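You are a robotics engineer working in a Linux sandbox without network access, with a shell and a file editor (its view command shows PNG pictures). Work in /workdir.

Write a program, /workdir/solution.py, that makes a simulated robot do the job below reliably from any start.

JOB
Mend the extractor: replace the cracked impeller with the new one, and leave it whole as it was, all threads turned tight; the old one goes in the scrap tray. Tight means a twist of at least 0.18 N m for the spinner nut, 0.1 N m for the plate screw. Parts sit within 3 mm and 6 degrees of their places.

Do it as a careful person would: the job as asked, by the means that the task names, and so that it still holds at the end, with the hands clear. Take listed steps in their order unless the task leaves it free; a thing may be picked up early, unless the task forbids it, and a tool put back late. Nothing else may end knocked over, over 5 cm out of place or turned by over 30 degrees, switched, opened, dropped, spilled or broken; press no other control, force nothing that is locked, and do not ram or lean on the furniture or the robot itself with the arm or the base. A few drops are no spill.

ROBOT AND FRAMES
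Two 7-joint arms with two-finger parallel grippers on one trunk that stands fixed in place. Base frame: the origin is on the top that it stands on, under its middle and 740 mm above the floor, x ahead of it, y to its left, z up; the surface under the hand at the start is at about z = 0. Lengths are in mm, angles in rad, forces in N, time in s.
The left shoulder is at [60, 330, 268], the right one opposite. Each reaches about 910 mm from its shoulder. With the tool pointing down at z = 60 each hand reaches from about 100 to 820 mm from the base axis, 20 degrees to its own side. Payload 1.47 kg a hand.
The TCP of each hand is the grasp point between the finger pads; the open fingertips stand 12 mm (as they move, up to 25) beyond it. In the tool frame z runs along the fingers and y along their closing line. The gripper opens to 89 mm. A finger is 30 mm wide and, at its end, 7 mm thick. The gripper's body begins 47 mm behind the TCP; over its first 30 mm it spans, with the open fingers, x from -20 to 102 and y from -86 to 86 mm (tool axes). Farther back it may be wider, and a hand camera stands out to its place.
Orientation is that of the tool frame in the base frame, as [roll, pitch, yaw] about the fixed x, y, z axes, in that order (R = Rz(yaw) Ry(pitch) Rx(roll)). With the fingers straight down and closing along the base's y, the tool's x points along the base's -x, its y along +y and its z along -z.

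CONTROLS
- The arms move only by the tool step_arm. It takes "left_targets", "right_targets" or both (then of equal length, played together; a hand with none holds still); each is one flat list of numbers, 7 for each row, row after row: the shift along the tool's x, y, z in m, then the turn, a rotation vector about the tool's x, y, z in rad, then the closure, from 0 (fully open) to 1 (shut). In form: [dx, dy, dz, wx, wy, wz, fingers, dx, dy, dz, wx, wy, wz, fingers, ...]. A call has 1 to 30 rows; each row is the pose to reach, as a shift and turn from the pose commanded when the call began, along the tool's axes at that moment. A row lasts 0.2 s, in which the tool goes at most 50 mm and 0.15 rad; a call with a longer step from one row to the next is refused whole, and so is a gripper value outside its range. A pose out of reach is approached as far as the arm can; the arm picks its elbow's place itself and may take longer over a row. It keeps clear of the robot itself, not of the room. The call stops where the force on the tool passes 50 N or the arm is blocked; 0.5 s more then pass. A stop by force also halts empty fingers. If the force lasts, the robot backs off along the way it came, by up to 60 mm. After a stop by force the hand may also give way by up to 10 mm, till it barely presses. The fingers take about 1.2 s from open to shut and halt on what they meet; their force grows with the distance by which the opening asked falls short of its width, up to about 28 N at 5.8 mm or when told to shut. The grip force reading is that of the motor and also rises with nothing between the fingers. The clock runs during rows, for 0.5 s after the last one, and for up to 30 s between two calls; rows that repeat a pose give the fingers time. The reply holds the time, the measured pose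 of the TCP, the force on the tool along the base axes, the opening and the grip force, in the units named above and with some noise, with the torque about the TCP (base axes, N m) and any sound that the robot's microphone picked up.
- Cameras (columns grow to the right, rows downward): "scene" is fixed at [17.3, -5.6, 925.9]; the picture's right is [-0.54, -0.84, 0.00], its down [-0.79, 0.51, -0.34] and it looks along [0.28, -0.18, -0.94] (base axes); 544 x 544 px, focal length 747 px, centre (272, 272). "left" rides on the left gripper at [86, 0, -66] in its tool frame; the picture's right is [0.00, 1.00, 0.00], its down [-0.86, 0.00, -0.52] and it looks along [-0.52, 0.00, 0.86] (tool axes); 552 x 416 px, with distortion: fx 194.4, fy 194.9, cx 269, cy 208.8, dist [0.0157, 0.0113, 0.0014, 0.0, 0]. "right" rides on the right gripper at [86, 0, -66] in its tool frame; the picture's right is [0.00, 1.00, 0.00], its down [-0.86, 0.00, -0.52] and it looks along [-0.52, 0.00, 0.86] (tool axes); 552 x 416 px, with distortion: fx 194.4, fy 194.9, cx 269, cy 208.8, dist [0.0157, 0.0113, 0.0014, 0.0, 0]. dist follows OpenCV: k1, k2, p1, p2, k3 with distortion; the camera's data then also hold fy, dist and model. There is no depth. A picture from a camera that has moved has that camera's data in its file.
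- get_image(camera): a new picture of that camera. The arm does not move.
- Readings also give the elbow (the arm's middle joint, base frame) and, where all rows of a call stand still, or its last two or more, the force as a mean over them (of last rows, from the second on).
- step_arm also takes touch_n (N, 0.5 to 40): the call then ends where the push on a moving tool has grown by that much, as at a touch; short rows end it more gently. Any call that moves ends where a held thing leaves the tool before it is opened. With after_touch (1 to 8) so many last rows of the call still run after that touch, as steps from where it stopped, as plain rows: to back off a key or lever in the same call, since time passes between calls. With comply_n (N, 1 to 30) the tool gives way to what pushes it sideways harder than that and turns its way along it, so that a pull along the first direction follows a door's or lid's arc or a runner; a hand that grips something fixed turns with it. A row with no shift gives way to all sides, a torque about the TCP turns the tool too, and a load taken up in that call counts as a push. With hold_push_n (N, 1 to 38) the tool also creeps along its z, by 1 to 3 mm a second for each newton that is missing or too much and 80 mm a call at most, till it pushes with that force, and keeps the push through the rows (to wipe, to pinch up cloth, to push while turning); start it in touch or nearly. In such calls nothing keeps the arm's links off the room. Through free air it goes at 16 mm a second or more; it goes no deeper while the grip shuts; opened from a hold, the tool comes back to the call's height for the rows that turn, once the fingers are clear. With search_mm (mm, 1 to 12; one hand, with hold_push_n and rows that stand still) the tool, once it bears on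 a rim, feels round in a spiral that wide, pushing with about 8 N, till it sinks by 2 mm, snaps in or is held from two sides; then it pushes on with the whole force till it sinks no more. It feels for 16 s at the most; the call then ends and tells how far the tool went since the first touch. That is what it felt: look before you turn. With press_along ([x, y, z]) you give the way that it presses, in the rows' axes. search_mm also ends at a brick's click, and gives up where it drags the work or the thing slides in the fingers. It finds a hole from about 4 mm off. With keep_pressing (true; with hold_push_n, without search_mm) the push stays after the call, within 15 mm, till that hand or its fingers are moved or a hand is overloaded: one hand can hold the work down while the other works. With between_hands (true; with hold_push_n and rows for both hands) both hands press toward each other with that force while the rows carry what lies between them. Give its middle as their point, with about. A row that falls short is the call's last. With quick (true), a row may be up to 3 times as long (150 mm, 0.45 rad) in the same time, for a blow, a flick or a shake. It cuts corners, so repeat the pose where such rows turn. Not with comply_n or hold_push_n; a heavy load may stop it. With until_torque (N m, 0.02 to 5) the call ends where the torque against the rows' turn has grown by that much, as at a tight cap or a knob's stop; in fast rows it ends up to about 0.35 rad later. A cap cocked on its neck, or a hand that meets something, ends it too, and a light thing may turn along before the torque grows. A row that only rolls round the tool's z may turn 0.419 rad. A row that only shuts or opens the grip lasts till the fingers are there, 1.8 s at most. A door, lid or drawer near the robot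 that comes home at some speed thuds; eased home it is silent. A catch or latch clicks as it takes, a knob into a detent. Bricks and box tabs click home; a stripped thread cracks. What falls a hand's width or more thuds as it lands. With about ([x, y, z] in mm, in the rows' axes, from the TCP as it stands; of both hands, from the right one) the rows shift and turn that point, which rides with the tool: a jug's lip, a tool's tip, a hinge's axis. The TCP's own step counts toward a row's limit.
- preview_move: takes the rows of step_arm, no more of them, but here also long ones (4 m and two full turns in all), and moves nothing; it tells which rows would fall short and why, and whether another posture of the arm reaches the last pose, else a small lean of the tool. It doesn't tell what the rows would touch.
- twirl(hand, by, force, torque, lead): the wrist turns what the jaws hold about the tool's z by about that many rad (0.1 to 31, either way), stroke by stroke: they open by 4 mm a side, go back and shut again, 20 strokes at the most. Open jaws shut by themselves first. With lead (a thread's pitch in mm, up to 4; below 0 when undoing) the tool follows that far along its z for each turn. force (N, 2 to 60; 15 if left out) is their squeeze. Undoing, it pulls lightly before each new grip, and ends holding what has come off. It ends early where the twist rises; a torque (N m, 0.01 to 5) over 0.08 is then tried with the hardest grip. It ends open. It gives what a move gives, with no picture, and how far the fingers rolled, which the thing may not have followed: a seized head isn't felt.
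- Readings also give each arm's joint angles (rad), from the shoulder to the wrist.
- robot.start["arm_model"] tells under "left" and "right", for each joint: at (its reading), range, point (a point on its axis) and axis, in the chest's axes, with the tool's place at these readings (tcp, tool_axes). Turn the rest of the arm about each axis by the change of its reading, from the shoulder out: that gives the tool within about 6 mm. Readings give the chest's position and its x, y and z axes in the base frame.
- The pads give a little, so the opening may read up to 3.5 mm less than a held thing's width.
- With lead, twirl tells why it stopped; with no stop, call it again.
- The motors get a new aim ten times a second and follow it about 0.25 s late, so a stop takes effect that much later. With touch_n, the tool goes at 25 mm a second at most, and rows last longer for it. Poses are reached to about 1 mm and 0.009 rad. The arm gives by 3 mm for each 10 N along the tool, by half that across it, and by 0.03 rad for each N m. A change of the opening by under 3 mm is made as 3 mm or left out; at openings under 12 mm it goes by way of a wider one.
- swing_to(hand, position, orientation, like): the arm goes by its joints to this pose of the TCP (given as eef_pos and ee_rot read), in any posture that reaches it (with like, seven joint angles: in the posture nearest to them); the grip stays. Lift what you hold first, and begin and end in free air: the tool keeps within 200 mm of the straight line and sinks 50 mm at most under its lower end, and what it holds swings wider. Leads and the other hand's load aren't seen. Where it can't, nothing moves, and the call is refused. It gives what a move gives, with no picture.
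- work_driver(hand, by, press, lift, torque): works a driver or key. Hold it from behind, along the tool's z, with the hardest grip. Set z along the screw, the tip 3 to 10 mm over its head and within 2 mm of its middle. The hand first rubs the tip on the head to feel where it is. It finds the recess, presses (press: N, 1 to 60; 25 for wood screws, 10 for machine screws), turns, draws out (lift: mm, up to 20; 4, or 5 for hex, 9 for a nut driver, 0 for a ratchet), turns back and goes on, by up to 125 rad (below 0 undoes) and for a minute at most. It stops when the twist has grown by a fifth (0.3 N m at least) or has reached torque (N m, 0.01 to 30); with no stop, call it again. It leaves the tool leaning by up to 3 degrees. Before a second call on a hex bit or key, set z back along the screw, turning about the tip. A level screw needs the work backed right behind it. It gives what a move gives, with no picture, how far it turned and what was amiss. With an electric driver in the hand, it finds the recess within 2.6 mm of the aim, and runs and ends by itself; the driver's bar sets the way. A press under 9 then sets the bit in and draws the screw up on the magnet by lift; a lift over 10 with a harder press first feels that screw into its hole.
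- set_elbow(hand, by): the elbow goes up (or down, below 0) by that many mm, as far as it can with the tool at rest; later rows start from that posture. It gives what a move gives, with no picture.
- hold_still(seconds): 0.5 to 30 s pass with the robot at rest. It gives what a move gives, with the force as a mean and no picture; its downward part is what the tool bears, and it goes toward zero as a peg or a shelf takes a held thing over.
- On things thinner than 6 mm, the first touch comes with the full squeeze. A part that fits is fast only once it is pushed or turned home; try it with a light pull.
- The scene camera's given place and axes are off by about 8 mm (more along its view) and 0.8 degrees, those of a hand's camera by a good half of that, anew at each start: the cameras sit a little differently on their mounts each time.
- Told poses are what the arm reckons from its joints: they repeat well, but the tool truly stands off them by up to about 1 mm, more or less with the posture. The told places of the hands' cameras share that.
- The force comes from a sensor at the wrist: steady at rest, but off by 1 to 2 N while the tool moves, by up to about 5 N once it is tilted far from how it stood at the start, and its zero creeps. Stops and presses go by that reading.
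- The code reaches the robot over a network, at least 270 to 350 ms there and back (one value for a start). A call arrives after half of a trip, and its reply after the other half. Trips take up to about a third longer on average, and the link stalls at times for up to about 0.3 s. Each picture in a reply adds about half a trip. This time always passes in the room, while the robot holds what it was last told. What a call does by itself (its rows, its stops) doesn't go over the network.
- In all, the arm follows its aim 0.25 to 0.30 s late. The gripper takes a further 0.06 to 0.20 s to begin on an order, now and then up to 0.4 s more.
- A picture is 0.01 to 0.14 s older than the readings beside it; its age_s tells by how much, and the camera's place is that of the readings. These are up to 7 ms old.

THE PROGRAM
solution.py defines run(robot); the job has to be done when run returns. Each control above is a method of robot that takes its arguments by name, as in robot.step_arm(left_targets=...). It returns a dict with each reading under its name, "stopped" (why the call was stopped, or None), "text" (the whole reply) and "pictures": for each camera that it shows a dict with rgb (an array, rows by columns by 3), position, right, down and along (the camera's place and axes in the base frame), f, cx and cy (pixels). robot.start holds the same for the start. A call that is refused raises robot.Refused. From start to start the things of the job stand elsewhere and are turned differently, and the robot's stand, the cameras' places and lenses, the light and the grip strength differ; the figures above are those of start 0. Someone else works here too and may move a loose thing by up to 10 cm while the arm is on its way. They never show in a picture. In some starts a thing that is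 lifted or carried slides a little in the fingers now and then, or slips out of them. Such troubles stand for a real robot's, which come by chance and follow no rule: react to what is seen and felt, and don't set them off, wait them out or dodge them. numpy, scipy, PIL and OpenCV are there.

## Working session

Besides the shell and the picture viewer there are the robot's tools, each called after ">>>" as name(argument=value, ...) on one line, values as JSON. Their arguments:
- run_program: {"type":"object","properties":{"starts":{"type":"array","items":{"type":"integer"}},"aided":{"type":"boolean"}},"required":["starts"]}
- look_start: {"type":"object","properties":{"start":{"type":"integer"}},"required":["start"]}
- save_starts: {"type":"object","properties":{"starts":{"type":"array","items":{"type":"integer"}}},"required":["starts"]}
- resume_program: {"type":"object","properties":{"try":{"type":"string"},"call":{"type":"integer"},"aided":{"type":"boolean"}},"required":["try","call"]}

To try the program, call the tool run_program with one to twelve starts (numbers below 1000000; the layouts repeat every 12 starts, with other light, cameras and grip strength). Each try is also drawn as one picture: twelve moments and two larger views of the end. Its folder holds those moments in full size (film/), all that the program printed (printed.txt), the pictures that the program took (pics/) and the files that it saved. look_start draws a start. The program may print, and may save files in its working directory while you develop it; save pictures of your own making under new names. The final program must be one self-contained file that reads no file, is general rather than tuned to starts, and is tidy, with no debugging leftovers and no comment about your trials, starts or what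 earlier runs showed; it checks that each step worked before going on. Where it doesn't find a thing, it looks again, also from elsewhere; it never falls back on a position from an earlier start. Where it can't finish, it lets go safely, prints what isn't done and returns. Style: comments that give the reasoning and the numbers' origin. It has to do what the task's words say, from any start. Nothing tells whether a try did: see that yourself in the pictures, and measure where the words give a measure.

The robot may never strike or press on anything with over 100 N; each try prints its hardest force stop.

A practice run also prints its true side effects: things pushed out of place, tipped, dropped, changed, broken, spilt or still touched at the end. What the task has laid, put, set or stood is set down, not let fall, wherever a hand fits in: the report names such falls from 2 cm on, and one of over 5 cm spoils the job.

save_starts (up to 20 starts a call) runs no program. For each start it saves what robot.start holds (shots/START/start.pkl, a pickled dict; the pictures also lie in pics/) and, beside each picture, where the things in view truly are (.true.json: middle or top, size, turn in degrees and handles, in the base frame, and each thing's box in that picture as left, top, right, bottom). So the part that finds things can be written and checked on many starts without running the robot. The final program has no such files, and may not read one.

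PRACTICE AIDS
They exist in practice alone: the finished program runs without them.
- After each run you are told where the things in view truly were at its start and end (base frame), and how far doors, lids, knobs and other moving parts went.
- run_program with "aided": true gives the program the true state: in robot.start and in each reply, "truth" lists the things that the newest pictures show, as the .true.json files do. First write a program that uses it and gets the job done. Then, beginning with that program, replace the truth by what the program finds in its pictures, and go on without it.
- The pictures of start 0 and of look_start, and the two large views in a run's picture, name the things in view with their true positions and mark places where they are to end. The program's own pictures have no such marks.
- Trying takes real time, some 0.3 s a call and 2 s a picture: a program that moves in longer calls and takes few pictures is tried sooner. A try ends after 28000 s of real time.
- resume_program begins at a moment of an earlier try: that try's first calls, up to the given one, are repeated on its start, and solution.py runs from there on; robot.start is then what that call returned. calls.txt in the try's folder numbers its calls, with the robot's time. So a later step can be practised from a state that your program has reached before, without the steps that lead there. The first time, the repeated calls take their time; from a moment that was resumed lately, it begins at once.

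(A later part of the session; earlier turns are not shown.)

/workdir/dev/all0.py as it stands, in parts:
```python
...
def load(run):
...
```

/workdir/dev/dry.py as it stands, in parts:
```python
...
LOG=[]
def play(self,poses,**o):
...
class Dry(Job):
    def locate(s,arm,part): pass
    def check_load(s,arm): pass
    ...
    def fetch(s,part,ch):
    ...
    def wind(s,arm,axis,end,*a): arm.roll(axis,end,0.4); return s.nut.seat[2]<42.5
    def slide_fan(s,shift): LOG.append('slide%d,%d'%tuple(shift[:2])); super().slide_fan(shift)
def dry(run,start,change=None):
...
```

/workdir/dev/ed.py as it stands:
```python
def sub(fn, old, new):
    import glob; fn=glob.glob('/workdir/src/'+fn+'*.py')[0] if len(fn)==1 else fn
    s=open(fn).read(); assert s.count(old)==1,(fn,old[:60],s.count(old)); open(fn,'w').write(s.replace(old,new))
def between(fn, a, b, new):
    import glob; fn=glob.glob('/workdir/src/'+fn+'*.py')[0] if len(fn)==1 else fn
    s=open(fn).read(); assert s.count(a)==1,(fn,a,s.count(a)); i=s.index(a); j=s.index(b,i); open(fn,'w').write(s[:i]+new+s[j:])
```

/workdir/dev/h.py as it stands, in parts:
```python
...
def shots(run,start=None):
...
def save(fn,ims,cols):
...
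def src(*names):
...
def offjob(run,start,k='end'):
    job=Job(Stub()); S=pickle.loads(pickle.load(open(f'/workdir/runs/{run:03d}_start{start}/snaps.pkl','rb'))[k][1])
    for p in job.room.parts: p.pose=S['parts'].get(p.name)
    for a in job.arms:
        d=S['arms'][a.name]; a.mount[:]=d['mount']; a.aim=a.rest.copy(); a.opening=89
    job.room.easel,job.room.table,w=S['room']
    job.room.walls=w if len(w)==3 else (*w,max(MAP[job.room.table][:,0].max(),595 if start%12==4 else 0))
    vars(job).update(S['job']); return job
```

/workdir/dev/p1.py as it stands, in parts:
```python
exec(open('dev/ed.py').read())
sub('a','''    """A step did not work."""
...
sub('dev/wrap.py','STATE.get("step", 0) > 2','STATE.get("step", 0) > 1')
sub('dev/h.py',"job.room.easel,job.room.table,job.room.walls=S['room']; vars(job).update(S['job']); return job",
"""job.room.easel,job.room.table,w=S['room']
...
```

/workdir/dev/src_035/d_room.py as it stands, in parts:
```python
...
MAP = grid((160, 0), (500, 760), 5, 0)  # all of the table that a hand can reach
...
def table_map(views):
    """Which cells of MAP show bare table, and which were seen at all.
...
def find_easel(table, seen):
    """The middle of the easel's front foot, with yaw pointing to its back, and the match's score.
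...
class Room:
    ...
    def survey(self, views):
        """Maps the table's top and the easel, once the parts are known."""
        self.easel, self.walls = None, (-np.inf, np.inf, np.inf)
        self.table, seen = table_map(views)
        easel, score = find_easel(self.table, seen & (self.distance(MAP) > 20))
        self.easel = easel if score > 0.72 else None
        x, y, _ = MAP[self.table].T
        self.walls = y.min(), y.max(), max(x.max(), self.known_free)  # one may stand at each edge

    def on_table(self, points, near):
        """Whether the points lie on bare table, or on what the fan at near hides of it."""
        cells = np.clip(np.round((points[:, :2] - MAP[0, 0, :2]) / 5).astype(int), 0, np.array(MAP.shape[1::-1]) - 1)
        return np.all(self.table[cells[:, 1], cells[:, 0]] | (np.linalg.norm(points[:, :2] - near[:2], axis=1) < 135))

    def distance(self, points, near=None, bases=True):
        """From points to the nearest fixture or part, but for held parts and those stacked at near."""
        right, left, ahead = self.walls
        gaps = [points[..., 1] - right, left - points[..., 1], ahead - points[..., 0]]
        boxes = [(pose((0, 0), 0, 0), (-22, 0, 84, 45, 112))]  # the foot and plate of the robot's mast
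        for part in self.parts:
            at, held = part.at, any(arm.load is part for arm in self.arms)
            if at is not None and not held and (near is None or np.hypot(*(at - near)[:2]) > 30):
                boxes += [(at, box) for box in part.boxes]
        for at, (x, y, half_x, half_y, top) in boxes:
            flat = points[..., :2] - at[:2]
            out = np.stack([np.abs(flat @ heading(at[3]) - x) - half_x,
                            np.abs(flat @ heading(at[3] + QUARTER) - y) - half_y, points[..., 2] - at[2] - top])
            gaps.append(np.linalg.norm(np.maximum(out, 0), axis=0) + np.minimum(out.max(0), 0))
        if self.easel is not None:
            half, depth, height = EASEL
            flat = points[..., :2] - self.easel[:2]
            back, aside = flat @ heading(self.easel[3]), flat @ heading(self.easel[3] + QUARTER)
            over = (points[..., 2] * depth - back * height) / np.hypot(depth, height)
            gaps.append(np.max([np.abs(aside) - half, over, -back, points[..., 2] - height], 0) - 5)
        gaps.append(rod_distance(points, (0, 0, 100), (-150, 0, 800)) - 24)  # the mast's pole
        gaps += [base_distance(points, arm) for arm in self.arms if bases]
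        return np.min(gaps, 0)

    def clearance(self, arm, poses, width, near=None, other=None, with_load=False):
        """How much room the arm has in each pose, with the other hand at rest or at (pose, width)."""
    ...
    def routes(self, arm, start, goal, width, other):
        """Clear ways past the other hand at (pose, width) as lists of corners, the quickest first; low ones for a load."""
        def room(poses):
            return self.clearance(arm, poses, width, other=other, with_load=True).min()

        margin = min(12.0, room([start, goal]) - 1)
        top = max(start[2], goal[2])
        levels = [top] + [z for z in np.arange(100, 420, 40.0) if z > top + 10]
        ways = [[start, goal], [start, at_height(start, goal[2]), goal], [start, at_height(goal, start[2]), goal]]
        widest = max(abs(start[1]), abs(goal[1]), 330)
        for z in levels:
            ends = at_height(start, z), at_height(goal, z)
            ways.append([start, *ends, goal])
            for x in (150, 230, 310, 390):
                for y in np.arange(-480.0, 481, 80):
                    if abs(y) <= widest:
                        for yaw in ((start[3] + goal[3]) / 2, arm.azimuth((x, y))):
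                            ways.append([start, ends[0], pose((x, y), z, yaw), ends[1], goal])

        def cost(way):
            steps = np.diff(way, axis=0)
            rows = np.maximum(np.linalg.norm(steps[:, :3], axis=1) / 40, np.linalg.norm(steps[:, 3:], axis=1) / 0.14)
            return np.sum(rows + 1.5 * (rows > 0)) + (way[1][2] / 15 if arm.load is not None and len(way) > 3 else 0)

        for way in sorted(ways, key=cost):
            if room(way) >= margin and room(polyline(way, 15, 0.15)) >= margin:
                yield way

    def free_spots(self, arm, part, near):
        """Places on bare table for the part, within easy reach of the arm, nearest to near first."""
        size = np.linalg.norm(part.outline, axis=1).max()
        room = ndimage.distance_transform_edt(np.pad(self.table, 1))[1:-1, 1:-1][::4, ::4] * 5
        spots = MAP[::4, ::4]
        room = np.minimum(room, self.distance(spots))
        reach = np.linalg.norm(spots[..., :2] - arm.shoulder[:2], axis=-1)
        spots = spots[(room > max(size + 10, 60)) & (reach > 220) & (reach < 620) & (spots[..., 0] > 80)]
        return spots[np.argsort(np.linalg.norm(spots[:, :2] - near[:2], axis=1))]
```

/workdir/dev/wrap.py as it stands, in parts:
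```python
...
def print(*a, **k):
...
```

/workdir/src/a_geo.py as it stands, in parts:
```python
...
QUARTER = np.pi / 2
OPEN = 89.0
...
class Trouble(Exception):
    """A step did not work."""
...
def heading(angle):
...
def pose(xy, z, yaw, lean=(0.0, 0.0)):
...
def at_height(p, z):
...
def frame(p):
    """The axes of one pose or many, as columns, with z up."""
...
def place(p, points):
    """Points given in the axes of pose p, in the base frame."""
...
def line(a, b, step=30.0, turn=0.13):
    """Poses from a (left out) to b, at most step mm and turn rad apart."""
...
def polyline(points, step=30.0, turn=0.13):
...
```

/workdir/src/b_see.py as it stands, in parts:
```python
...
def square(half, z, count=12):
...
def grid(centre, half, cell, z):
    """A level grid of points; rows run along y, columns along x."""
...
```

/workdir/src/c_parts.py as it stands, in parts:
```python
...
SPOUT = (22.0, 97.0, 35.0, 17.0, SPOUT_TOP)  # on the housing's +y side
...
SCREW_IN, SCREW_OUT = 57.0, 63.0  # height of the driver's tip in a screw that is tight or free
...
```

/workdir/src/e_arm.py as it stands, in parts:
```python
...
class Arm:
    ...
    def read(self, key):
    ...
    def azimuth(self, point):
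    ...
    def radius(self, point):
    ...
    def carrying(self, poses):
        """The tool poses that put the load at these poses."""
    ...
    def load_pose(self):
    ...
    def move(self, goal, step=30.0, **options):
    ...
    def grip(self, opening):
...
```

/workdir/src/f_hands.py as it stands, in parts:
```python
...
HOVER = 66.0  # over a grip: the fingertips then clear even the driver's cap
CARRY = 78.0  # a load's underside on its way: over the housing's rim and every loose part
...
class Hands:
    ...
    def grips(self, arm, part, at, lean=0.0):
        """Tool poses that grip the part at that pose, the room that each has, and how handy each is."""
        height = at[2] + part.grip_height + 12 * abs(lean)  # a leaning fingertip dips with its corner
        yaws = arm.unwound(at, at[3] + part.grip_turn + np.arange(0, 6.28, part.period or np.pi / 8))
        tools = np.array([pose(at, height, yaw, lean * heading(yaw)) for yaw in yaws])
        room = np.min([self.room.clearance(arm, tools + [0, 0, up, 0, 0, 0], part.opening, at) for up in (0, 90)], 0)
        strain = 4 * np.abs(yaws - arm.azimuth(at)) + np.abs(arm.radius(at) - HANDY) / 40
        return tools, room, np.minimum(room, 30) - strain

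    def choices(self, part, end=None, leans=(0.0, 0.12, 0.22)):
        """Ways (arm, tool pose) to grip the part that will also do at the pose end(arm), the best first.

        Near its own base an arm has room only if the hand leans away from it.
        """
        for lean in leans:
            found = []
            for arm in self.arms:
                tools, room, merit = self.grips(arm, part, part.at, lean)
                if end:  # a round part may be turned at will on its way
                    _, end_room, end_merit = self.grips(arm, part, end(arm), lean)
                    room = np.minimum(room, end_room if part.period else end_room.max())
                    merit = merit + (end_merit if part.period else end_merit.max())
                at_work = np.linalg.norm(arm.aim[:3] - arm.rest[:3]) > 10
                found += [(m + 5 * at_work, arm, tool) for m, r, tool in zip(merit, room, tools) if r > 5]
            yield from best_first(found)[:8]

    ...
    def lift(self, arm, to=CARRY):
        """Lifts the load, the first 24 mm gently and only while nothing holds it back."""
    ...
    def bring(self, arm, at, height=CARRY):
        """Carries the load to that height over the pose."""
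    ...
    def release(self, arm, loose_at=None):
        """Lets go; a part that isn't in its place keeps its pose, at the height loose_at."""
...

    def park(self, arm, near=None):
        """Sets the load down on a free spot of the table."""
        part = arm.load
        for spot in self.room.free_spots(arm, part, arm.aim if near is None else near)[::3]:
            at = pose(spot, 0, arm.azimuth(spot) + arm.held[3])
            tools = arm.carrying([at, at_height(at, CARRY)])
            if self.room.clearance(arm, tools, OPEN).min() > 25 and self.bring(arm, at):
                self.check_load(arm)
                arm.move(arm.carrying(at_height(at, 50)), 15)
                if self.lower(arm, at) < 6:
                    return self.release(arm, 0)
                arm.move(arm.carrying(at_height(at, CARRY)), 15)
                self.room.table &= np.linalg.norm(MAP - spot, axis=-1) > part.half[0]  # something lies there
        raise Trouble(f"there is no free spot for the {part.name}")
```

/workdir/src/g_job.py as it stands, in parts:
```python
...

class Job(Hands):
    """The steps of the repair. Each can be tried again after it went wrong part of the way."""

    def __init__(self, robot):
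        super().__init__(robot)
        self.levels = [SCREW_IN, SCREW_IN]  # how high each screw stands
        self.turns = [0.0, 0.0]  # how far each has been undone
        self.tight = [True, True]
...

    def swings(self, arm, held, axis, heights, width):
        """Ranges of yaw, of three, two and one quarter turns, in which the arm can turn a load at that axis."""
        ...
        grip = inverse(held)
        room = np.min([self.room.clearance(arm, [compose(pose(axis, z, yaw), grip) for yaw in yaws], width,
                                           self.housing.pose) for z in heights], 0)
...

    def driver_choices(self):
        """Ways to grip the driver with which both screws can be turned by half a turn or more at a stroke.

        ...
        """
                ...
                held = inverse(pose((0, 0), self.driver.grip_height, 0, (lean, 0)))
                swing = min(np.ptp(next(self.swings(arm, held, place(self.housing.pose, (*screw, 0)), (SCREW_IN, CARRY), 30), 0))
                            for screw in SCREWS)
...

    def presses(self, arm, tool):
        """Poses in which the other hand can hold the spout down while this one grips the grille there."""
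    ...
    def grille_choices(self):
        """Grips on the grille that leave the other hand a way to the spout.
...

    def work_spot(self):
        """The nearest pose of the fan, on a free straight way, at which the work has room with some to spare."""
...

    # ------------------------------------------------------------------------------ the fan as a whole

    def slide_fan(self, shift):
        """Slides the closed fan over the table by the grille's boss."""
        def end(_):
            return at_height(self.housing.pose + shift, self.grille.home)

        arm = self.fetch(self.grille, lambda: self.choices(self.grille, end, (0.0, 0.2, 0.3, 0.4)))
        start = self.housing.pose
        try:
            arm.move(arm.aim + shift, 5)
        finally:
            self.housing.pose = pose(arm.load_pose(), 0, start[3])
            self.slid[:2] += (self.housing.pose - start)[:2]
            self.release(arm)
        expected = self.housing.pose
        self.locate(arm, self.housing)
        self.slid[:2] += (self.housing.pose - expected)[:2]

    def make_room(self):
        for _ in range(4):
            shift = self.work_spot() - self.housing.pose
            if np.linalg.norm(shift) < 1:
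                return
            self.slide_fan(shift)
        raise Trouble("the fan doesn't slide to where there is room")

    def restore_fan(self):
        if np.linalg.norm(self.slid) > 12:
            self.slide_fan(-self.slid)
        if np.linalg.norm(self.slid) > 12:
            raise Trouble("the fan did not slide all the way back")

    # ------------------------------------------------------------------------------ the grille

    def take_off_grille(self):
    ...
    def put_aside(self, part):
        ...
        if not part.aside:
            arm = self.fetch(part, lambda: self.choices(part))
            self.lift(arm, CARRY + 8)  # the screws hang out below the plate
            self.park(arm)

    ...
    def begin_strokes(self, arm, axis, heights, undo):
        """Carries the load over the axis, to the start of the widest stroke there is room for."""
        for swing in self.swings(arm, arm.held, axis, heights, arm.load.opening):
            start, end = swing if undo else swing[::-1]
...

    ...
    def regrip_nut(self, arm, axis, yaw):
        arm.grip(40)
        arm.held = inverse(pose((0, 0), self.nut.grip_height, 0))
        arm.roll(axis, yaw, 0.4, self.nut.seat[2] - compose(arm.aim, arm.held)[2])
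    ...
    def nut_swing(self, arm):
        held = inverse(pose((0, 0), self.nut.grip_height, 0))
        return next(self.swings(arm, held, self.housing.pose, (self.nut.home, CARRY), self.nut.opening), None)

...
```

View /workdir/dev/a.png

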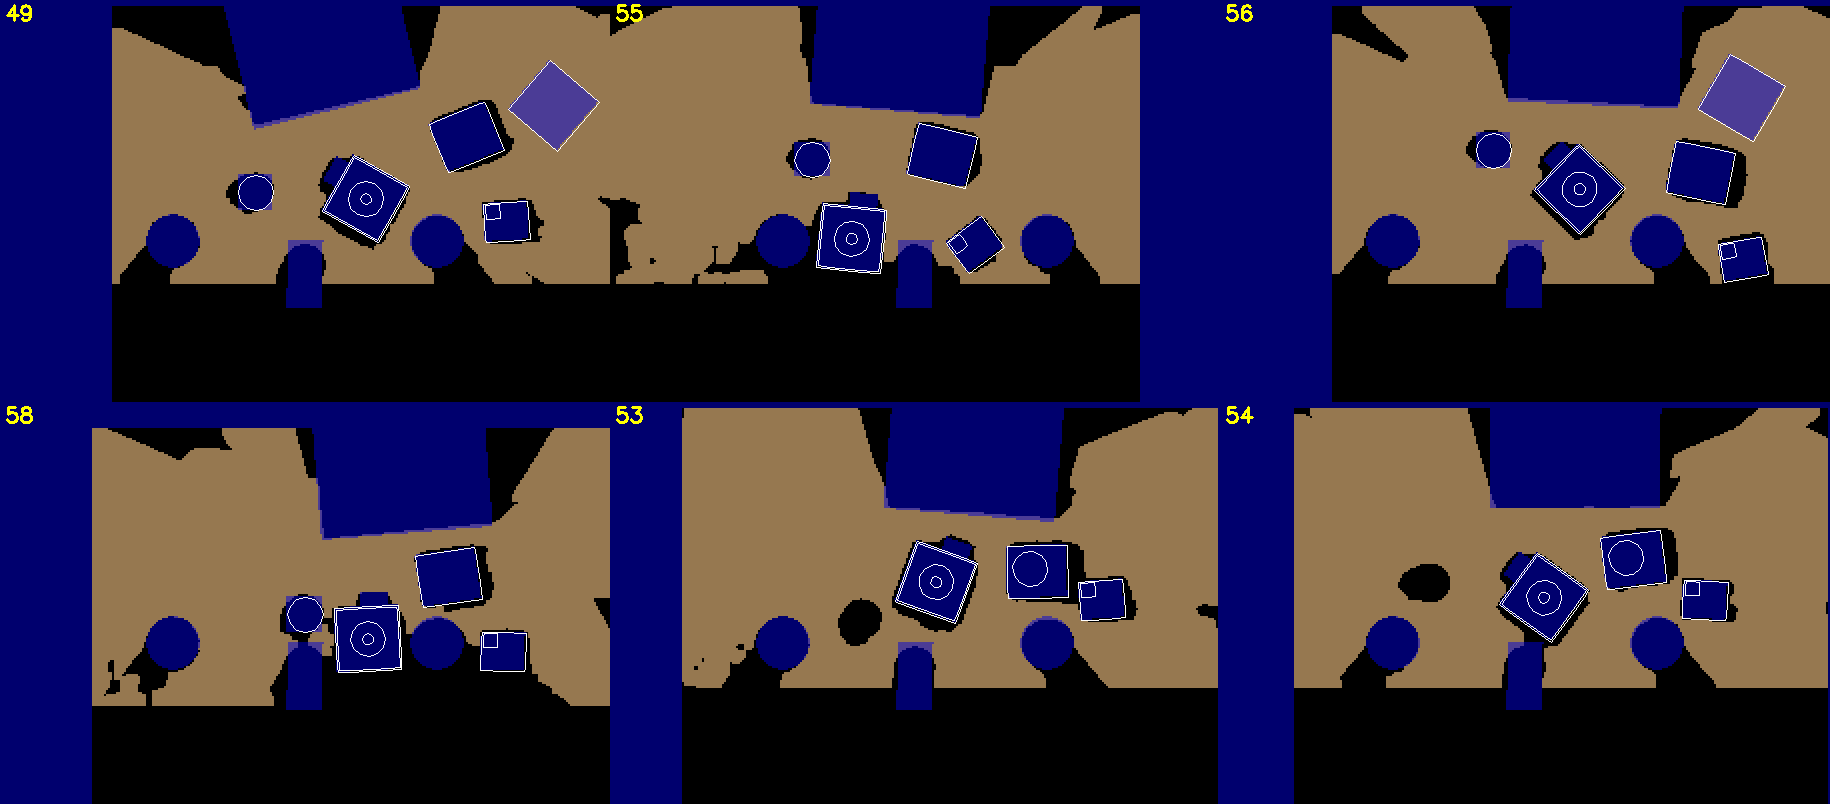

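```bash
cd /workdir; cat > dev/e44.py <<'EOF'
import sys; sys.path.insert(0,'/workdir/dev')
import h; from h import *; src(*'abcdefg'); globals().update(vars(h))
for s in (55,58):
    j=offjob(35,s,1); start=j.housing.pose; print(s,start,j.stand.pose,j.driver.at)
    for lean in (0,.2,.3,.4,.5):
        print(lean,[ (a.name,j.grips(a,j.grille,j.grille.at,lean)[1].round(0)) for a in j.arms])
    for lean in (0,.15,.3,.45):
        print('drv',lean,[ (a.name,j.grips(a,j.driver,j.driver.at,lean)[1].round(0)) for a in j.arms])
    outline = np.vstack([j.housing.outline, square(SPOUT[2:4], 0, 3)[0] + [*SPOUT[:2], 0]])
    for dx in range(200,-1,-20):
        row=''
        for dy in range(100,-101,-20):
            goal=start+[dx,dy,0,0,0,0]; j.housing.pose=start
            room=[j.room.distance(place(at, outline), start).min() for at in (start, *line(start, goal, 15))]
            a=min(room) >= min(room[0], 12) - 1; b=j.room.on_table(place(goal, outline), start)
            j.housing.pose=goal
            row+=' '+('w' if a else '.')+('t' if b else '.')+('d' if j.driver_choices() else '.')+('g' if any(j.grille_choices()) else '.')
        print('%4d'%dx,row)
EOF
python3 dev/e44.py
```

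```text
55 [ 67.82 160.5    0.     4.61   0.     0.  ] [  52.36 -148.09    0.     -0.93    0.      0.  ] [  54.49 -105.19   12.     -0.93    0.      0.  ]
0 [('left', array([25., 25., -2., 25.])), ('right', array([-18., -35., -61., -35.]))]
0.2 [('left', array([ 24.,  32., -19.,  25.])), ('right', array([  3., -28., -55., -38.]))]
0.3 [('left', array([ 14.,  33., -39.,  27.])), ('right', array([ 11., -24., -68., -37.]))]
0.4 [('left', array([  4.,  35., -57.,  27.])), ('right', array([  4., -22., -81., -35.]))]
0.5 [('left', array([ -6.,  36., -69.,  27.])), ('right', array([ -6., -19., -86., -36.]))]
drv 0 [('left', array([ 9., 27.,  5., 27.])), ('right', array([-29., -29., -29., -29.]))]
drv 0.15 [('left', array([ 9., 36., -7., 18.])), ('right', array([-55.,  -5.,  -7., -43.]))]
drv 0.3 [('left', array([ 10.,  39., -16.,   9.])), ('right', array([-75.,  25., -16., -47.]))]
drv 0.45 [('left', array([  1.,  40., -22., -13.])), ('right', array([-78.,  40., -22., -37.]))]
 200  .tdg ..dg ..dg ..dg ..dg ..dg ..dg .tdg .tdg ..dg ..dg
 180  .tdg ..dg ..dg ..dg ..dg ..dg ..dg .tdg .tdg ..dg ..dg
 160  ..dg ..dg ..dg ..dg ..dg ..dg ..dg .tdg ..dg ..dg ..dg
 140  ..dg ..dg ..dg ..dg ..dg ..dg ..dg .tdg ..dg ..dg ..dg
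 120  ...g ..dg ..dg ..dg ..dg ..dg ..dg .tdg ..dg ..dg ..dg
 100  .... .... ...g ...g ..dg ..dg .tdg .tdg ..dg ..dg ..dg
  80  .... .... .... ...g ...g ..dg .tdg .tdg .tdg ..dg ..dg
  60  .... .... .... ...g .t.g .t.g .tdg .tdg .tdg ..dg ..dg
  40  .... .... .... .t.. .t.g wt.g wtdg .tdg ..dg ..dg ..dg
  20  .... .... .... .... .t.g wt.g wt.g .tdg ..dg ..dg ..dg
   0  .... .... .... .... .t.g wt.g wt.g ..dg ..dg ..dg ..d.
58 [  72.35 -155.61    0.      4.77    0.      0.  ] [  40.04 -493.83    0.     -1.6     0.      0.  ] [  68.57 -461.72   12.     -1.6     0.      0.  ]
0 [('left', array([-59., -30., -13., -30.])), ('right', array([ 2., 29., 29., 29.]))]
0.2 [('left', array([-52., -23.,   8., -32.])), ('right', array([-16.,  36.,  23.,  29.]))]
0.3 [('left', array([-63., -21.,  13., -32.])), ('right', array([-39.,  38.,  13.,  33.]))]
0.4 [('left', array([-77., -18.,   3., -30.])), ('right', array([-56.,  39.,   3.,  32.]))]
0.5 [('left', array([-84., -15.,  -6., -37.])), ('right', array([-71.,  40.,  -6.,  32.]))]
drv 0 [('left', array([-119., -119., -119., -119.])), ('right', array([ 20.,  -5., -41.,  -5.]))]
drv 0.15 [('left', array([-159., -122.,  -82., -118.])), ('right', array([ 36., -12., -50.,  -6.]))]
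drv 0.3 [('left', array([-199., -124.,  -57., -117.])), ('right', array([ 47.,  -2., -57.,  -6.]))]
drv 0.45 [('left', array([-238., -126.,  -61., -117.])), ('right', array([ 48.,   0., -63.,  -6.]))]
 200  ..d. ..d. ..d. ..d. ..d. ..d. ..d. ..d. ..d. ..d. ..d.
 180  ..d. ..d. ..d. ..d. ..d. ..d. ..d. ..d. ..d. ..d. ..d.
 160  ..d. ..d. ..d. ..d. ..d. ..d. ..d. ..d. ..d. ..d. ..d.
 140  ..dg ..dg ..dg .tdg .tdg .tdg .tdg ..dg ..dg ..dg ..d.
 120  ..dg ..dg ..dg ..dg wtdg wtdg wtdg .tdg ..dg ..dg ..dg
 100  ..dg ..dg ..dg ..dg wtdg wtdg .tdg .tdg ...g ...g ....
  80  ..dg ..dg ..dg ..dg wtdg wtdg .t.g .t.g ...g .... ....
  60  ..dg ..dg ..dg ..dg .tdg wtdg .t.g .t.g .... .... ....
  40  ..dg ..dg ..dg ..dg .tdg wt.g .t.g .t.g .... .... ....
  20  ..dg ..dg ..dg ..dg .tdg wt.g .t.g .... .... .... ....
   0  ..d. ..dg ..dg ..dg .t.g wt.g .t.g .... .... .... ....
```

```bash
cd /workdir; cat > dev/e45.py <<'EOF'
import sys; sys.path.insert(0,'/workdir/dev')
import h; from h import *; src(*'abcdefg'); globals().update(vars(h))
j=offjob(35,58,1); shift=np.array([80.,0,0,0,0,0])
end=lambda _: at_height(j.housing.pose+shift,57.7)
for a in j.arms: print(a.name,j.grips(a,j.grille,j.grille.at)[1],j.grips(a,j.grille,end(0))[1])
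for arm,tool in islice(j.choices(j.grille,end,(0,.2,.3,.4)),5):
    hover=at_height(tool,tool[2]+HOVER); other=arm.other.aim,89
    print(arm.name,tool,j.room.clearance(arm,[arm.aim,hover],89,other=other),len(list(islice(j.room.routes(arm,arm.aim,hover,89,other),3))))
# the lost way back of start 48
j=offjob(35,48); S=pickle.loads(pickle.load(open('/workdir/runs/035_start48/snaps.pkl','rb'))['end'][1])
for a in j.arms: a.aim=S['arms'][a.name]['aim']
a=j.arms[0]; print(a.aim,a.rest,j.room.clearance(a,[a.aim,a.rest],0),len(list(islice(j.room.routes(a,a.aim,a.rest,0,(a.other.aim,55)),3))))
EOF
python3 dev/e45.py
```

```text
left [-59.47 -29.96 -12.87 -29.96] [-9.82 -9.82 -9.82 -9.82]
right [ 2.03 28.94 28.94 28.94] [-9.82 -9.82 -9.82 -9.82]
[ 221.45 -170.51  152.45   -0.99   -0.      0.  ] [300.   330.   390.    -0.45   0.     0.  ] [48.57 82.38] 0
```

```bash
cd /workdir; cat >> dev/e45.py <<'EOF'
start,goal=a.aim,a.rest
for w in ([start, goal], [start, at_height(start, goal[2]), goal], [start, at_height(goal, start[2]), goal]):
    print(j.room.clearance(a,polyline(w,30,.15),0,other=(a.other.aim,55)).round())
print(j.room.easel)
EOF
python3 dev/e45.py | tail -5
```

```text
[ 221.45 -170.51  152.45   -0.99   -0.      0.  ] [300.   330.   390.    -0.45   0.     0.  ] [48.57 82.38] 0
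[ 72.  89. 104. 110.  87.  64.  44.  26.  11.  -0.  -7.  -9.  -7.   1.  14.  30.  48.  68.  82.]
[54. 54. 60. 40. 29. 13. -0.  5. 33. 63. 94. 89. 68. 48. 32. 18.  8.  2.  0.  4. 13. 27. 46. 66. 82.]
[66. 66. 67. 75. 91. 78. 59. 41. 26. 15.  9.  9. 15. 27. 45. 66. 82. 82. 82. 82. 82. 82. 82. 82. 82.]
[ 430.   -150.      0.      6.24    0.      0.  ]
```

```bash
cd /workdir; python3 - <<'EOF'
import sys; sys.path.insert(0,'/workdir/dev')
from h import *
ims=[]
for s in (48,52,55):
    S=shots(35,s)
    L=[P for P in S[:14] if P['cam']=='left']; R=[P for P in S[:14] if P['cam']=='right']
    ims+=[L[1]['rgb'],max(L,key=lambda P:-P['pose'][3])['rgb'],R[1]['rgb']]
save('dev/a.png',ims,3)
EOF
```

```text
(no output)
```

View /workdir/dev/a.png

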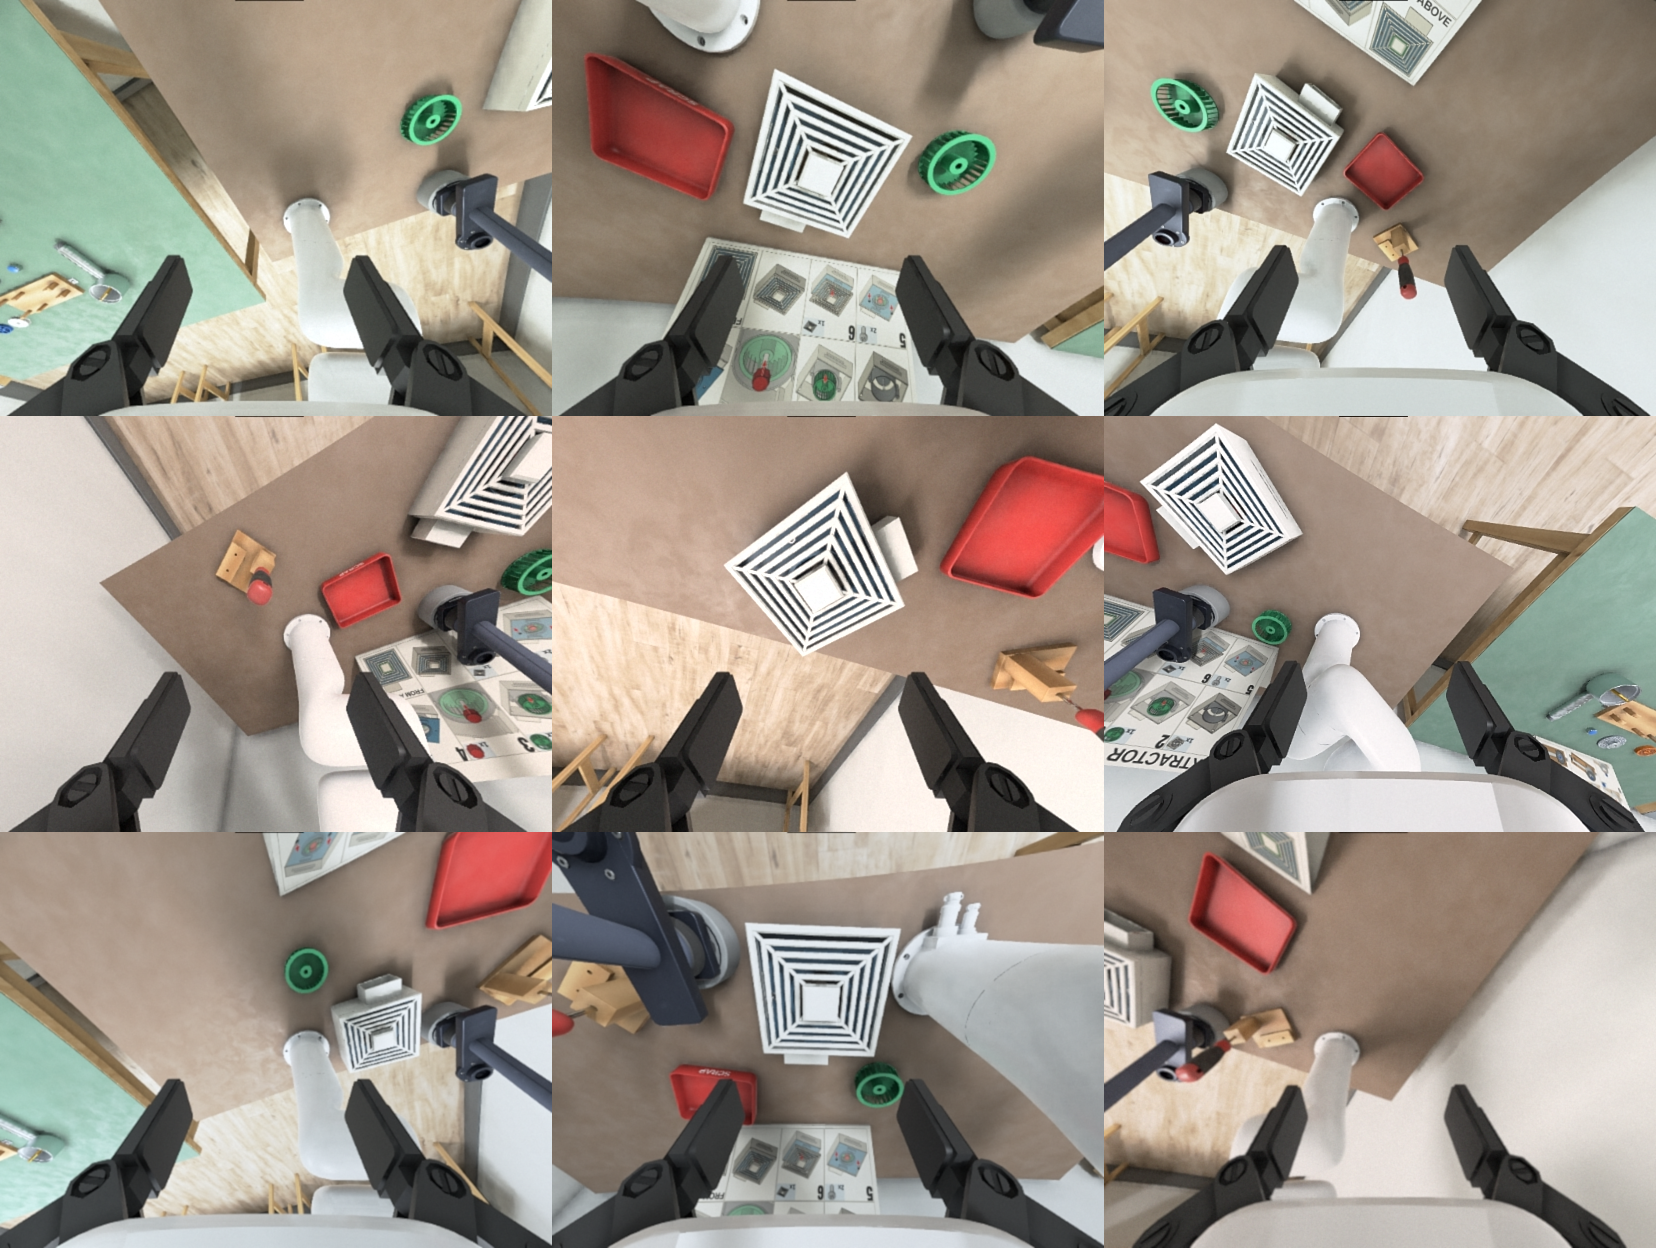

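```bash
cd /workdir; cat > dev/p3.py <<'EOF'
exec(open('dev/ed.py').read())
sub('d','''        top = max(start[2], goal[2])
        levels = [top] + [z for z in np.arange(100, 420, 40.0) if z > top + 10]
''','''        low, top = sorted([start[2], goal[2]])
        levels = [top] + [z for z in np.arange(100, 420, 40.0) if z > low and abs(z - top) > 10]
''')
sub('d','''(near is None or np.hypot(*(at - near)[:2]) > 30):''','''(near is None or cdist([at[:2]], np.atleast_2d(near)[:, :2]).min() > 30):''')
between('d','''    def on_table(self''','''    def distance(self''','''    def table_room(self, points):
        """How far the points lie inside the bare table."""
        cells = np.round((points[..., 1::-1] - MAP[0, 0, 1::-1]) / 5)
        room = 5 * ndimage.distance_transform_edt(np.pad(self.table, 1))
        return ndimage.map_coordinates(room, np.moveaxis(cells + 1, -1, 0), order=0)

''')
s=open('src/d_room.py').read(); i=s.index('    def free_spots(')
open('src/d_room.py','w').write(s[:i]+'''    def free_spots(self, arm, part, near, turn):
        """Poses for the part on bare table, within the arm's easy reach, nearest to near first.

        turn is the part's yaw in the hand, which faces away from its shoulder, more or less.
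        """
        spots = MAP[::4, ::4].reshape(-1, 3)
        reach = arm.radius(spots.T)
        spots = spots[(reach > 220) & (reach < 620) & (spots[:, 0] > 80) & (self.table_room(spots) > 50)]
        poses = np.array([pose(spot, 0, arm.azimuth(spot) + turn + aside) for spot in spots for aside in (0, 0.5, -0.5)])
        poses = poses.reshape(-1, 6)
        cover = np.vstack([part.outline, part.outline / 2, [(0, 0, 0)]])
        cover = poses[:, None, :3] + cover @ frame(poses).transpose(0, 2, 1)
        room = np.minimum(self.table_room(cover), self.distance(cover)).min(1, initial=40)
        cost = np.linalg.norm(poses[:, :2] - near[:2], axis=1) - 6 * room
        for at in poses[np.argsort(cost + 1e4 * (room < 18), kind="stable")][:np.sum(room >= 18)]:
            tool = pose(at, part.grip_height, at[3] - turn)
            if self.clearance(arm, [tool, tool + [0, 0, 90, 0, 0, 0]], OPEN).min() > 20:
                yield at

    def slides(self, housing):
        """Ways along which the fan can be slid, as lists of shifts from where it is, the shortest first."""
        start, shifts = housing.pose, grid((0, 0), 200, 10, 0)
        outline = place(start, np.vstack([housing.outline, square(SPOUT[2:4], 0, 3)[0] + [*SPOUT[:2], 0]]))
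        points = shifts[:, :, None] + outline
        room, first = self.distance(points, start).min(-1), (len(shifts) // 2,) * 2
        # The fan itself hides the table within 135 mm of its middle.
        borne = (self.table_room(points) > 0) | (np.linalg.norm(points - start[:3], axis=-1) < 135)
        free = (room >= min(room[first], 12) - 1) & borne.all(-1)
        ways = [[first]]
        for way in ways:
            yield [pose(shifts[cell], 0, 0) for cell in way]
            for step in ((0, 1), (1, 0), (0, -1), (-1, 0), (1, 1), (-1, 1), (1, -1), (-1, -1)):
                cell = tuple(np.clip(np.add(way[-1], step), 0, len(shifts) - 1))
                if free[cell] and cell != first:
                    free[cell] = False
                    ways.append([*way, cell])


''')
sub('f','''self.room.clearance(arm, tools + [0, 0, up, 0, 0, 0], part.opening, at) for up in (0, 90)], 0)''','''self.room.clearance(arm, tools + [0, 0, up, 0, 0, 0], part.opening, [at, part.at])
                       for up in (0, 90)], 0)''')
between('f','''        for spot in self.room.free_spots(''','''                self.check_load(arm)
                arm.move(arm.carrying(at_height(at, 50))''','''        for at in islice(self.room.free_spots(arm, part, arm.aim if near is None else near, arm.held[3]), 0, 60, 4):
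            if self.room.table_room(at[None]) and self.bring(arm, at):
''')
sub('f','np.linalg.norm(MAP - spot, axis=-1) > part.half[0]','np.linalg.norm(MAP - at[:3], axis=-1) > part.half[0]')
sub('f','''    def park(self, arm, near=None):''','''    def can_park(self, arm, part):
        """Whether the arm has some choice of spots for the part."""
        return len(list(islice(self.room.free_spots(arm, part, arm.rest, -part.grip_turn), 6))) == 6

    def park(self, arm, near=None):''')
sub('g','''            arm = self.fetch(part, lambda: self.choices(part))
            self.lift(arm, CARRY + 8)''','''            arms = [arm for arm in self.arms if self.can_park(arm, part)]
            arm = self.fetch(part, lambda: (way for way in self.choices(part) if way[0] in arms))
            self.lift(arm, CARRY + 8)''')
sub('g','''        found = []
        for rank, (arm, tool) in enumerate(self.choices(self.grille, leans=[0.0])):
            for merit, press in self.presses(arm, tool)[:1]:''','''        found, arms = [], [arm for arm in self.arms if self.can_park(arm, self.grille)]
        for rank, (arm, tool) in enumerate(self.choices(self.grille, leans=[0.0])):
            for merit, press in self.presses(arm, tool)[:arm in arms]:''')
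between('g','''    def work_spot(self):''','''    def restore_fan(self):''','''    # ------------------------------------------------------------------------------ the fan as a whole

    def slide_fan(self, way):
        """Slides the closed fan over the table by the grille's boss."""
        def end(_):
            return at_height(self.housing.pose + way[-1], self.grille.home)

        arm = self.fetch(self.grille, lambda: self.choices(self.grille, end, (0.0, 0.2, 0.3, 0.4)))
        start = self.housing.pose
        try:
            arm.play(polyline(arm.aim + way, 5))
        finally:
            self.housing.pose = pose(arm.load_pose(), 0, start[3])
            self.slid[:2] += (self.housing.pose - start)[:2]
            self.release(arm)
        expected = self.housing.pose
        self.locate(arm, self.housing)
        self.slid[:2] += (self.housing.pose - expected)[:2]

    def make_room(self):
        """Where the fan stands too close to the robot, slides it to the nearest spot with room to spare."""
        for _ in range(3):
            for way in self.room.slides(self.housing):
                spare = 8 if len(way) > 1 else 2  # a slide ends some mm off
                ends = [self.housing.pose + way[-1] + pose(spare * heading(k * QUARTER), 0, 0) for k in range(4)]
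                if not np.any(way[-1] % 20) and all(map(self.workable, ends)):
                    break
            else:
                raise Trouble("there is no room to work on the fan")
            if len(way) == 1:
                return
            self.slide_fan(way)
        raise Trouble("the fan doesn't slide to where there is room")

''')
sub('g','''            self.slide_fan(-self.slid)
        if np.linalg.norm(self.slid) > 12:
            raise Trouble("the fan did not slide all the way back")''','''            way = min(self.room.slides(self.housing), key=lambda way: np.linalg.norm(way[-1] + self.slid))
            if len(way) > 1:
                self.slide_fan(way)
        if np.linalg.norm(self.slid) > 30:
            raise Trouble("the fan is not back where it stood")''')
sub('dev/dry.py',"def slide_fan(s,shift): LOG.append('slide%d,%d'%tuple(shift[:2])); super().slide_fan(shift)","def slide_fan(s,way): LOG.append('slide%d,%d'%tuple(way[-1][:2])); super().slide_fan(way)")
EOF
python3 dev/p3.py; ./build.sh 99; timeout 500 python3 dev/dry.py 35 $(seq 48 59) 2>&1 | tail -30
```

```text
48 0 ok cpu 4 gri:l @320,160 dri:r q3 q3 pla:r @420,-520 nut:r @320,-40 old:r new:r nut:r pla:r dri:r q3 q3 gri:l
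49 1 ok cpu 5 gri:r @460,-580 dri:r(0.15) q3 q3 pla:l @320,260 nut:r @300,-220 old:r new:r nut:r pla:l dri:r(0.15) q3 q3 gri:r
50 2 ok cpu 5 gri:r @520,-380 dri:r(0.30) q3 q3 pla:r @220,240 nut:r @300,0 old:r new:r nut:r pla:r dri:r(0.30) q3 q3 gri:r
51 3 ok cpu 9 gri:r @400,80 dri:r q3 q3 pla:r @220,240 nut:r @300,-260 old:r new:r nut:r pla:r dri:r q3 q3 gri:r
52 4 ok cpu 4 gri:r @280,-300 dri:l q3 q3 pla:l @300,160 nut:r @260,-440 old:l new:r(0.12) nut:r pla:r dri:l q3 q3 gri:r
53 5 ok cpu 4 gri:l @300,180 dri:r q3 q3 pla:r @400,-520 nut:r @260,-560 old:r new:r nut:r pla:r dri:r q3 q3 gri:r
54 6 ok cpu 4 gri:r @360,200 dri:r q3 q3 pla:r @360,-500 nut:r @180,120 old:r new:r nut:r pla:r dri:r q3 q3 gri:r
55 7 FAIL cpu 8 slide100,-40 gri:l gri:l @260,440 dri:l q3 q3 pla:l @460,420 nut:l @200,-220 old:l new:l nut:l pla:l dri:l q3 q3 gri:l slide-20,10 gri:l FAIL sliding the fan back: the fan is not back where it stood
56 8 ok cpu 5 gri:r @140,140 dri:r q3 q3 pla:r @420,-540 nut:r @300,-260 old:r new:r nut:r pla:r dri:r q3 q3 gri:r
57 9 ok cpu 4 gri:l @400,480 dri:l q3 q3 pla:l @100,560 nut:l @300,220 old:l new:l(0.12) nut:l pla:l dri:l q3 q3 gri:l
58 10 FAIL cpu 13 slide80,0 gri:r gri:r @300,100 dri:r q1 q3 pla:r @200,-600 nut:r @260,-40 old:r new:r nut:r pla:r dri:r q1 q3 gri:r slide-20,0 gri:r FAIL sliding the fan back: the fan is not back where it stood
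59 11 ok cpu 5 gri:r @240,180 dri:r(0.15) q3 q3 pla:r @460,-500 nut:r @300,-40 old:r new:r nut:r pla:r dri:r(0.15) q3 q3 gri:r
```

```bash
cd /workdir; cat > dev/p4.py <<'EOF'
exec(open('dev/ed.py').read())
sub('d','def slides(self, housing):','def slides(self, housing, margin):')
sub('d','min(room[first], 12) - 1','min(room[first] - 1, margin)')
sub('g','for way in self.room.slides(self.housing):','for way in self.room.slides(self.housing, 11):')
sub('g','min(self.room.slides(self.housing), key','min(self.room.slides(self.housing, 4), key')
sub('g','def swings(self, arm, held, axis, heights, width):','def swings(self, arm, held, axis, heights):')
sub('g','for yaw in yaws], width,','for yaw in yaws], STROKE_OPENING,')
sub('g','(SCREW_IN, CARRY), 30), 0))','(SCREW_IN, CARRY)), 0))')
sub('g','axis, heights, arm.load.opening):','axis, heights):')
sub('g','(self.nut.home, CARRY), self.nut.opening), None)','(self.nut.home, CARRY)), None)')
sub('g','        arm.grip(40)\n','        arm.grip(STROKE_OPENING)\n')
sub('g','''class Job(Hands):''','''STROKE_OPENING = 40.0  # the fingers between two strokes on the nut, 6 mm off it on each side


class Job(Hands):''')
EOF
python3 dev/p4.py; ./build.sh 99; timeout 500 python3 dev/dry.py 35 55 58 2>&1 | tail -30
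cat > dev/e46.py <<'EOF'
# dry runs with things shuffled about
import sys; sys.path.insert(0,'/workdir/dev')
import dry; from dry import *
def change(job):
    rng=np.random.default_rng(seed); old={p:p.pose.copy() for p in job.room.parts if p.pose is not None}
    for p in old:  # where they stood is bare table now
        job.room.table|=(np.linalg.norm(MAP[...,:2]-p.pose[:2],axis=-1)<p.half[0]*1.45+10)&(MAP[...,0]>MAP[job.room.table][:,0].min())
    for p in old:
        for _ in range(50):
            p.pose=old[p]+np.r_[rng.normal(0,30,2),0,rng.normal(0,0.35),0,0]
            o=place(p.pose,p.outline)
            if job.room.distance(o,p.pose).min()>10 and job.room.table_room(o).min()>0: break
        else: p.pose=old[p]
    print('   ',' '.join('%s(%d,%d,%d)'%(p.name[:3],*p.pose[:2],np.degrees(p.pose[3])) for p in old))
    return True
for seed in range(int(sys.argv[1]),int(sys.argv[2])): dry(35,48+seed%12,change)
EOF
(timeout 500 python3 dev/e46.py 0 24 > /tmp/d0.txt 2>&1 &  timeout 500 python3 dev/e46.py 24 48 > /tmp/d1.txt 2>&1; wait); cat /tmp/d0.txt /tmp/d1.txt | grep -B1 -E "FAIL|Error|q1"; grep -c " ok " /tmp/d0.txt /tmp/d1.txt
```

```text
55 7 FAIL cpu 9 slide100,-40 gri:l gri:l @260,440 dri:l q3 q3 pla:l @460,420 nut:l @200,-220 old:l new:l nut:l pla:l dri:l q3 q3 gri:l slide-20,10 gri:l FAIL sliding the fan back: the fan is not back where it stood
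58 10 FAIL cpu 13 slide80,0 gri:r gri:r @300,100 dri:r q3 q3 pla:r @200,-600 nut:r @260,-40 old:r new:r nut:r pla:r dri:r q3 q3 gri:r slide-30,30 gri:r FAIL sliding the fan back: the fan is not back where it stood
    hou(76,161,288) new(221,291,-1) tra(205,-49,75) sta(52,-148,-53)
55 7 FAIL cpu 1 FAIL taking off the grille: there is no room to work on the fan
--
    hou(218,-111,315) new(307,60,-36) tra(283,-422,36) sta(15,-543,-79)
56 8 FAIL cpu 21 gri:r @160,160 FAIL undoing the plate screws: no hand can reach the driver
/tmp/d0.txt:23
/tmp/d1.txt:23
```

```bash
cd /workdir; cat > dev/p5.py <<'EOF'
exec(open('dev/ed.py').read())
sub('d','''        self.table, seen = table_map(views)
        easel, score = find_easel(self.table, seen & (self.distance(MAP) > 20))
''','''        self.table, seen = table_map(views)
        hidden = self.distance(MAP) < 20
        easel, score = find_easel(self.table, seen & ~hidden)
''')
sub('d','''  # one may stand at each edge
''','''  # one may stand at each edge
        self.table |= hidden & np.all((MAP >= [x.min(), y.min(), 0]) & (MAP <= [x.max(), y.max(), 0]), -1)
''')
between('d','''        # The fan itself hides''','''        ways = [[first]]''','''        free = (room >= min(room[first] - 1, margin)) & (self.table_room(points) > 0).all(-1)
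''')
sub('dev/h.py',"    vars(job).update(S['job']); return job","""    if run<=35:
        e,w=job.room.easel,job.room.walls; job.room.easel=None; job.room.walls=(-1e9,1e9,1e9); x,y,_=MAP[job.room.table].T
        job.room.table|=(job.room.distance(MAP)<20)&np.all((MAP>=[x.min(),y.min(),0])&(MAP<=[x.max(),y.max(),0]),-1); job.room.easel,job.room.walls=e,w
    vars(job).update(S['job']); return job""")
EOF
python3 dev/p5.py; ./build.sh 99; timeout 500 python3 dev/dry.py 35 55 58 2>&1 | tail -30; grep -n "hou(218,-111" /tmp/d?.txt
cat > dev/e47.py <<'EOF'
import sys; sys.path.insert(0,'/workdir/dev')
import h; from h import *; src(*'abcdefg'); globals().update(vars(h))
j=offjob(35,56,1)
for p,v in ((j.housing,(218,-111,315)),(j.new,(307,60,-36)),(j.tray,(283,-422,36)),(j.stand,(15,-543,-79))): p.pose=pose(v,0,np.radians(v[2]))
for arm,tool in j.driver_choices()[:6]:
    hover=at_height(tool,tool[2]+HOVER); other=arm.other.aim,89
    R=list(islice(j.room.routes(arm,arm.aim,hover,89,other),3))
    print(arm.name,tool,j.room.clearance(arm,[arm.aim,hover],89,other=other),len(R), j.room.clearance(arm,line(arm.aim,hover),89,other=other).round())
EOF
python3 dev/e47.py
```

```text
55 7 ok cpu 9 slide100,-40 gri:l gri:l @260,440 dri:l q3 q3 pla:l @460,420 nut:l @360,280 old:l new:l nut:l pla:l dri:l q3 q3 gri:l slide-100,40 gri:l
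58 10 ok cpu 14 slide80,0 gri:r gri:r @300,100 dri:r q3 q3 pla:r @200,-600 nut:r @260,-40 old:r new:r nut:r pla:r dri:r q3 q3 gri:r slide-80,0 gri:r
/tmp/d1.txt:17:    hou(218,-111,315) new(307,60,-36) tra(283,-422,36) sta(15,-543,-79)
right [  35.7  -505.36  184.     -1.38    0.     -0.  ] [150.    30.18] 3 [133. 116. 100.  86.  73.  62.  53.  46.  43.  15.   6.  19.  40.  31.  30.]
right [  35.7  -505.36  184.     -2.95   -0.     -0.  ] [150.    28.58] 3 [140. 131. 122. 113. 104.  95.  87.  80.  73.  66.  60.  55.  48.  42.  37.  32.  30.  15.   7.   6.  13.  19.  19.  19.  21.  24.  29.]
right [  35.7  -505.36  184.      0.19    0.      0.  ] [150.    28.58] 3 [128. 108.  89.  68.  47.  29.  14.   1.  -4.  -0.  11.  29.]
right [  35.7  -505.36  185.8    -1.38    0.03   -0.15] [150.    31.59] 3 [133. 118. 103.  90.  80.  71.  65.  57.  42.  26.  28.  44.  40.  32.  32.]
right [  35.7  -505.36  185.8    -2.95   -0.15   -0.03] [150.    31.59] 3 [139. 128. 118. 107.  97.  88.  79.  70.  62.  55.  49.  44.  40.  37.  35.  16.   4.   3.  13.  21.  20.  20.  20.  22.  24.  28.  32.]
right [  35.7  -505.36  187.6    -1.38    0.06   -0.29] [150.    32.98] 3 [134. 119. 106.  96.  87.  78.  67.  58.  49.  45.  49.  48.  40.  33.  33.]
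```

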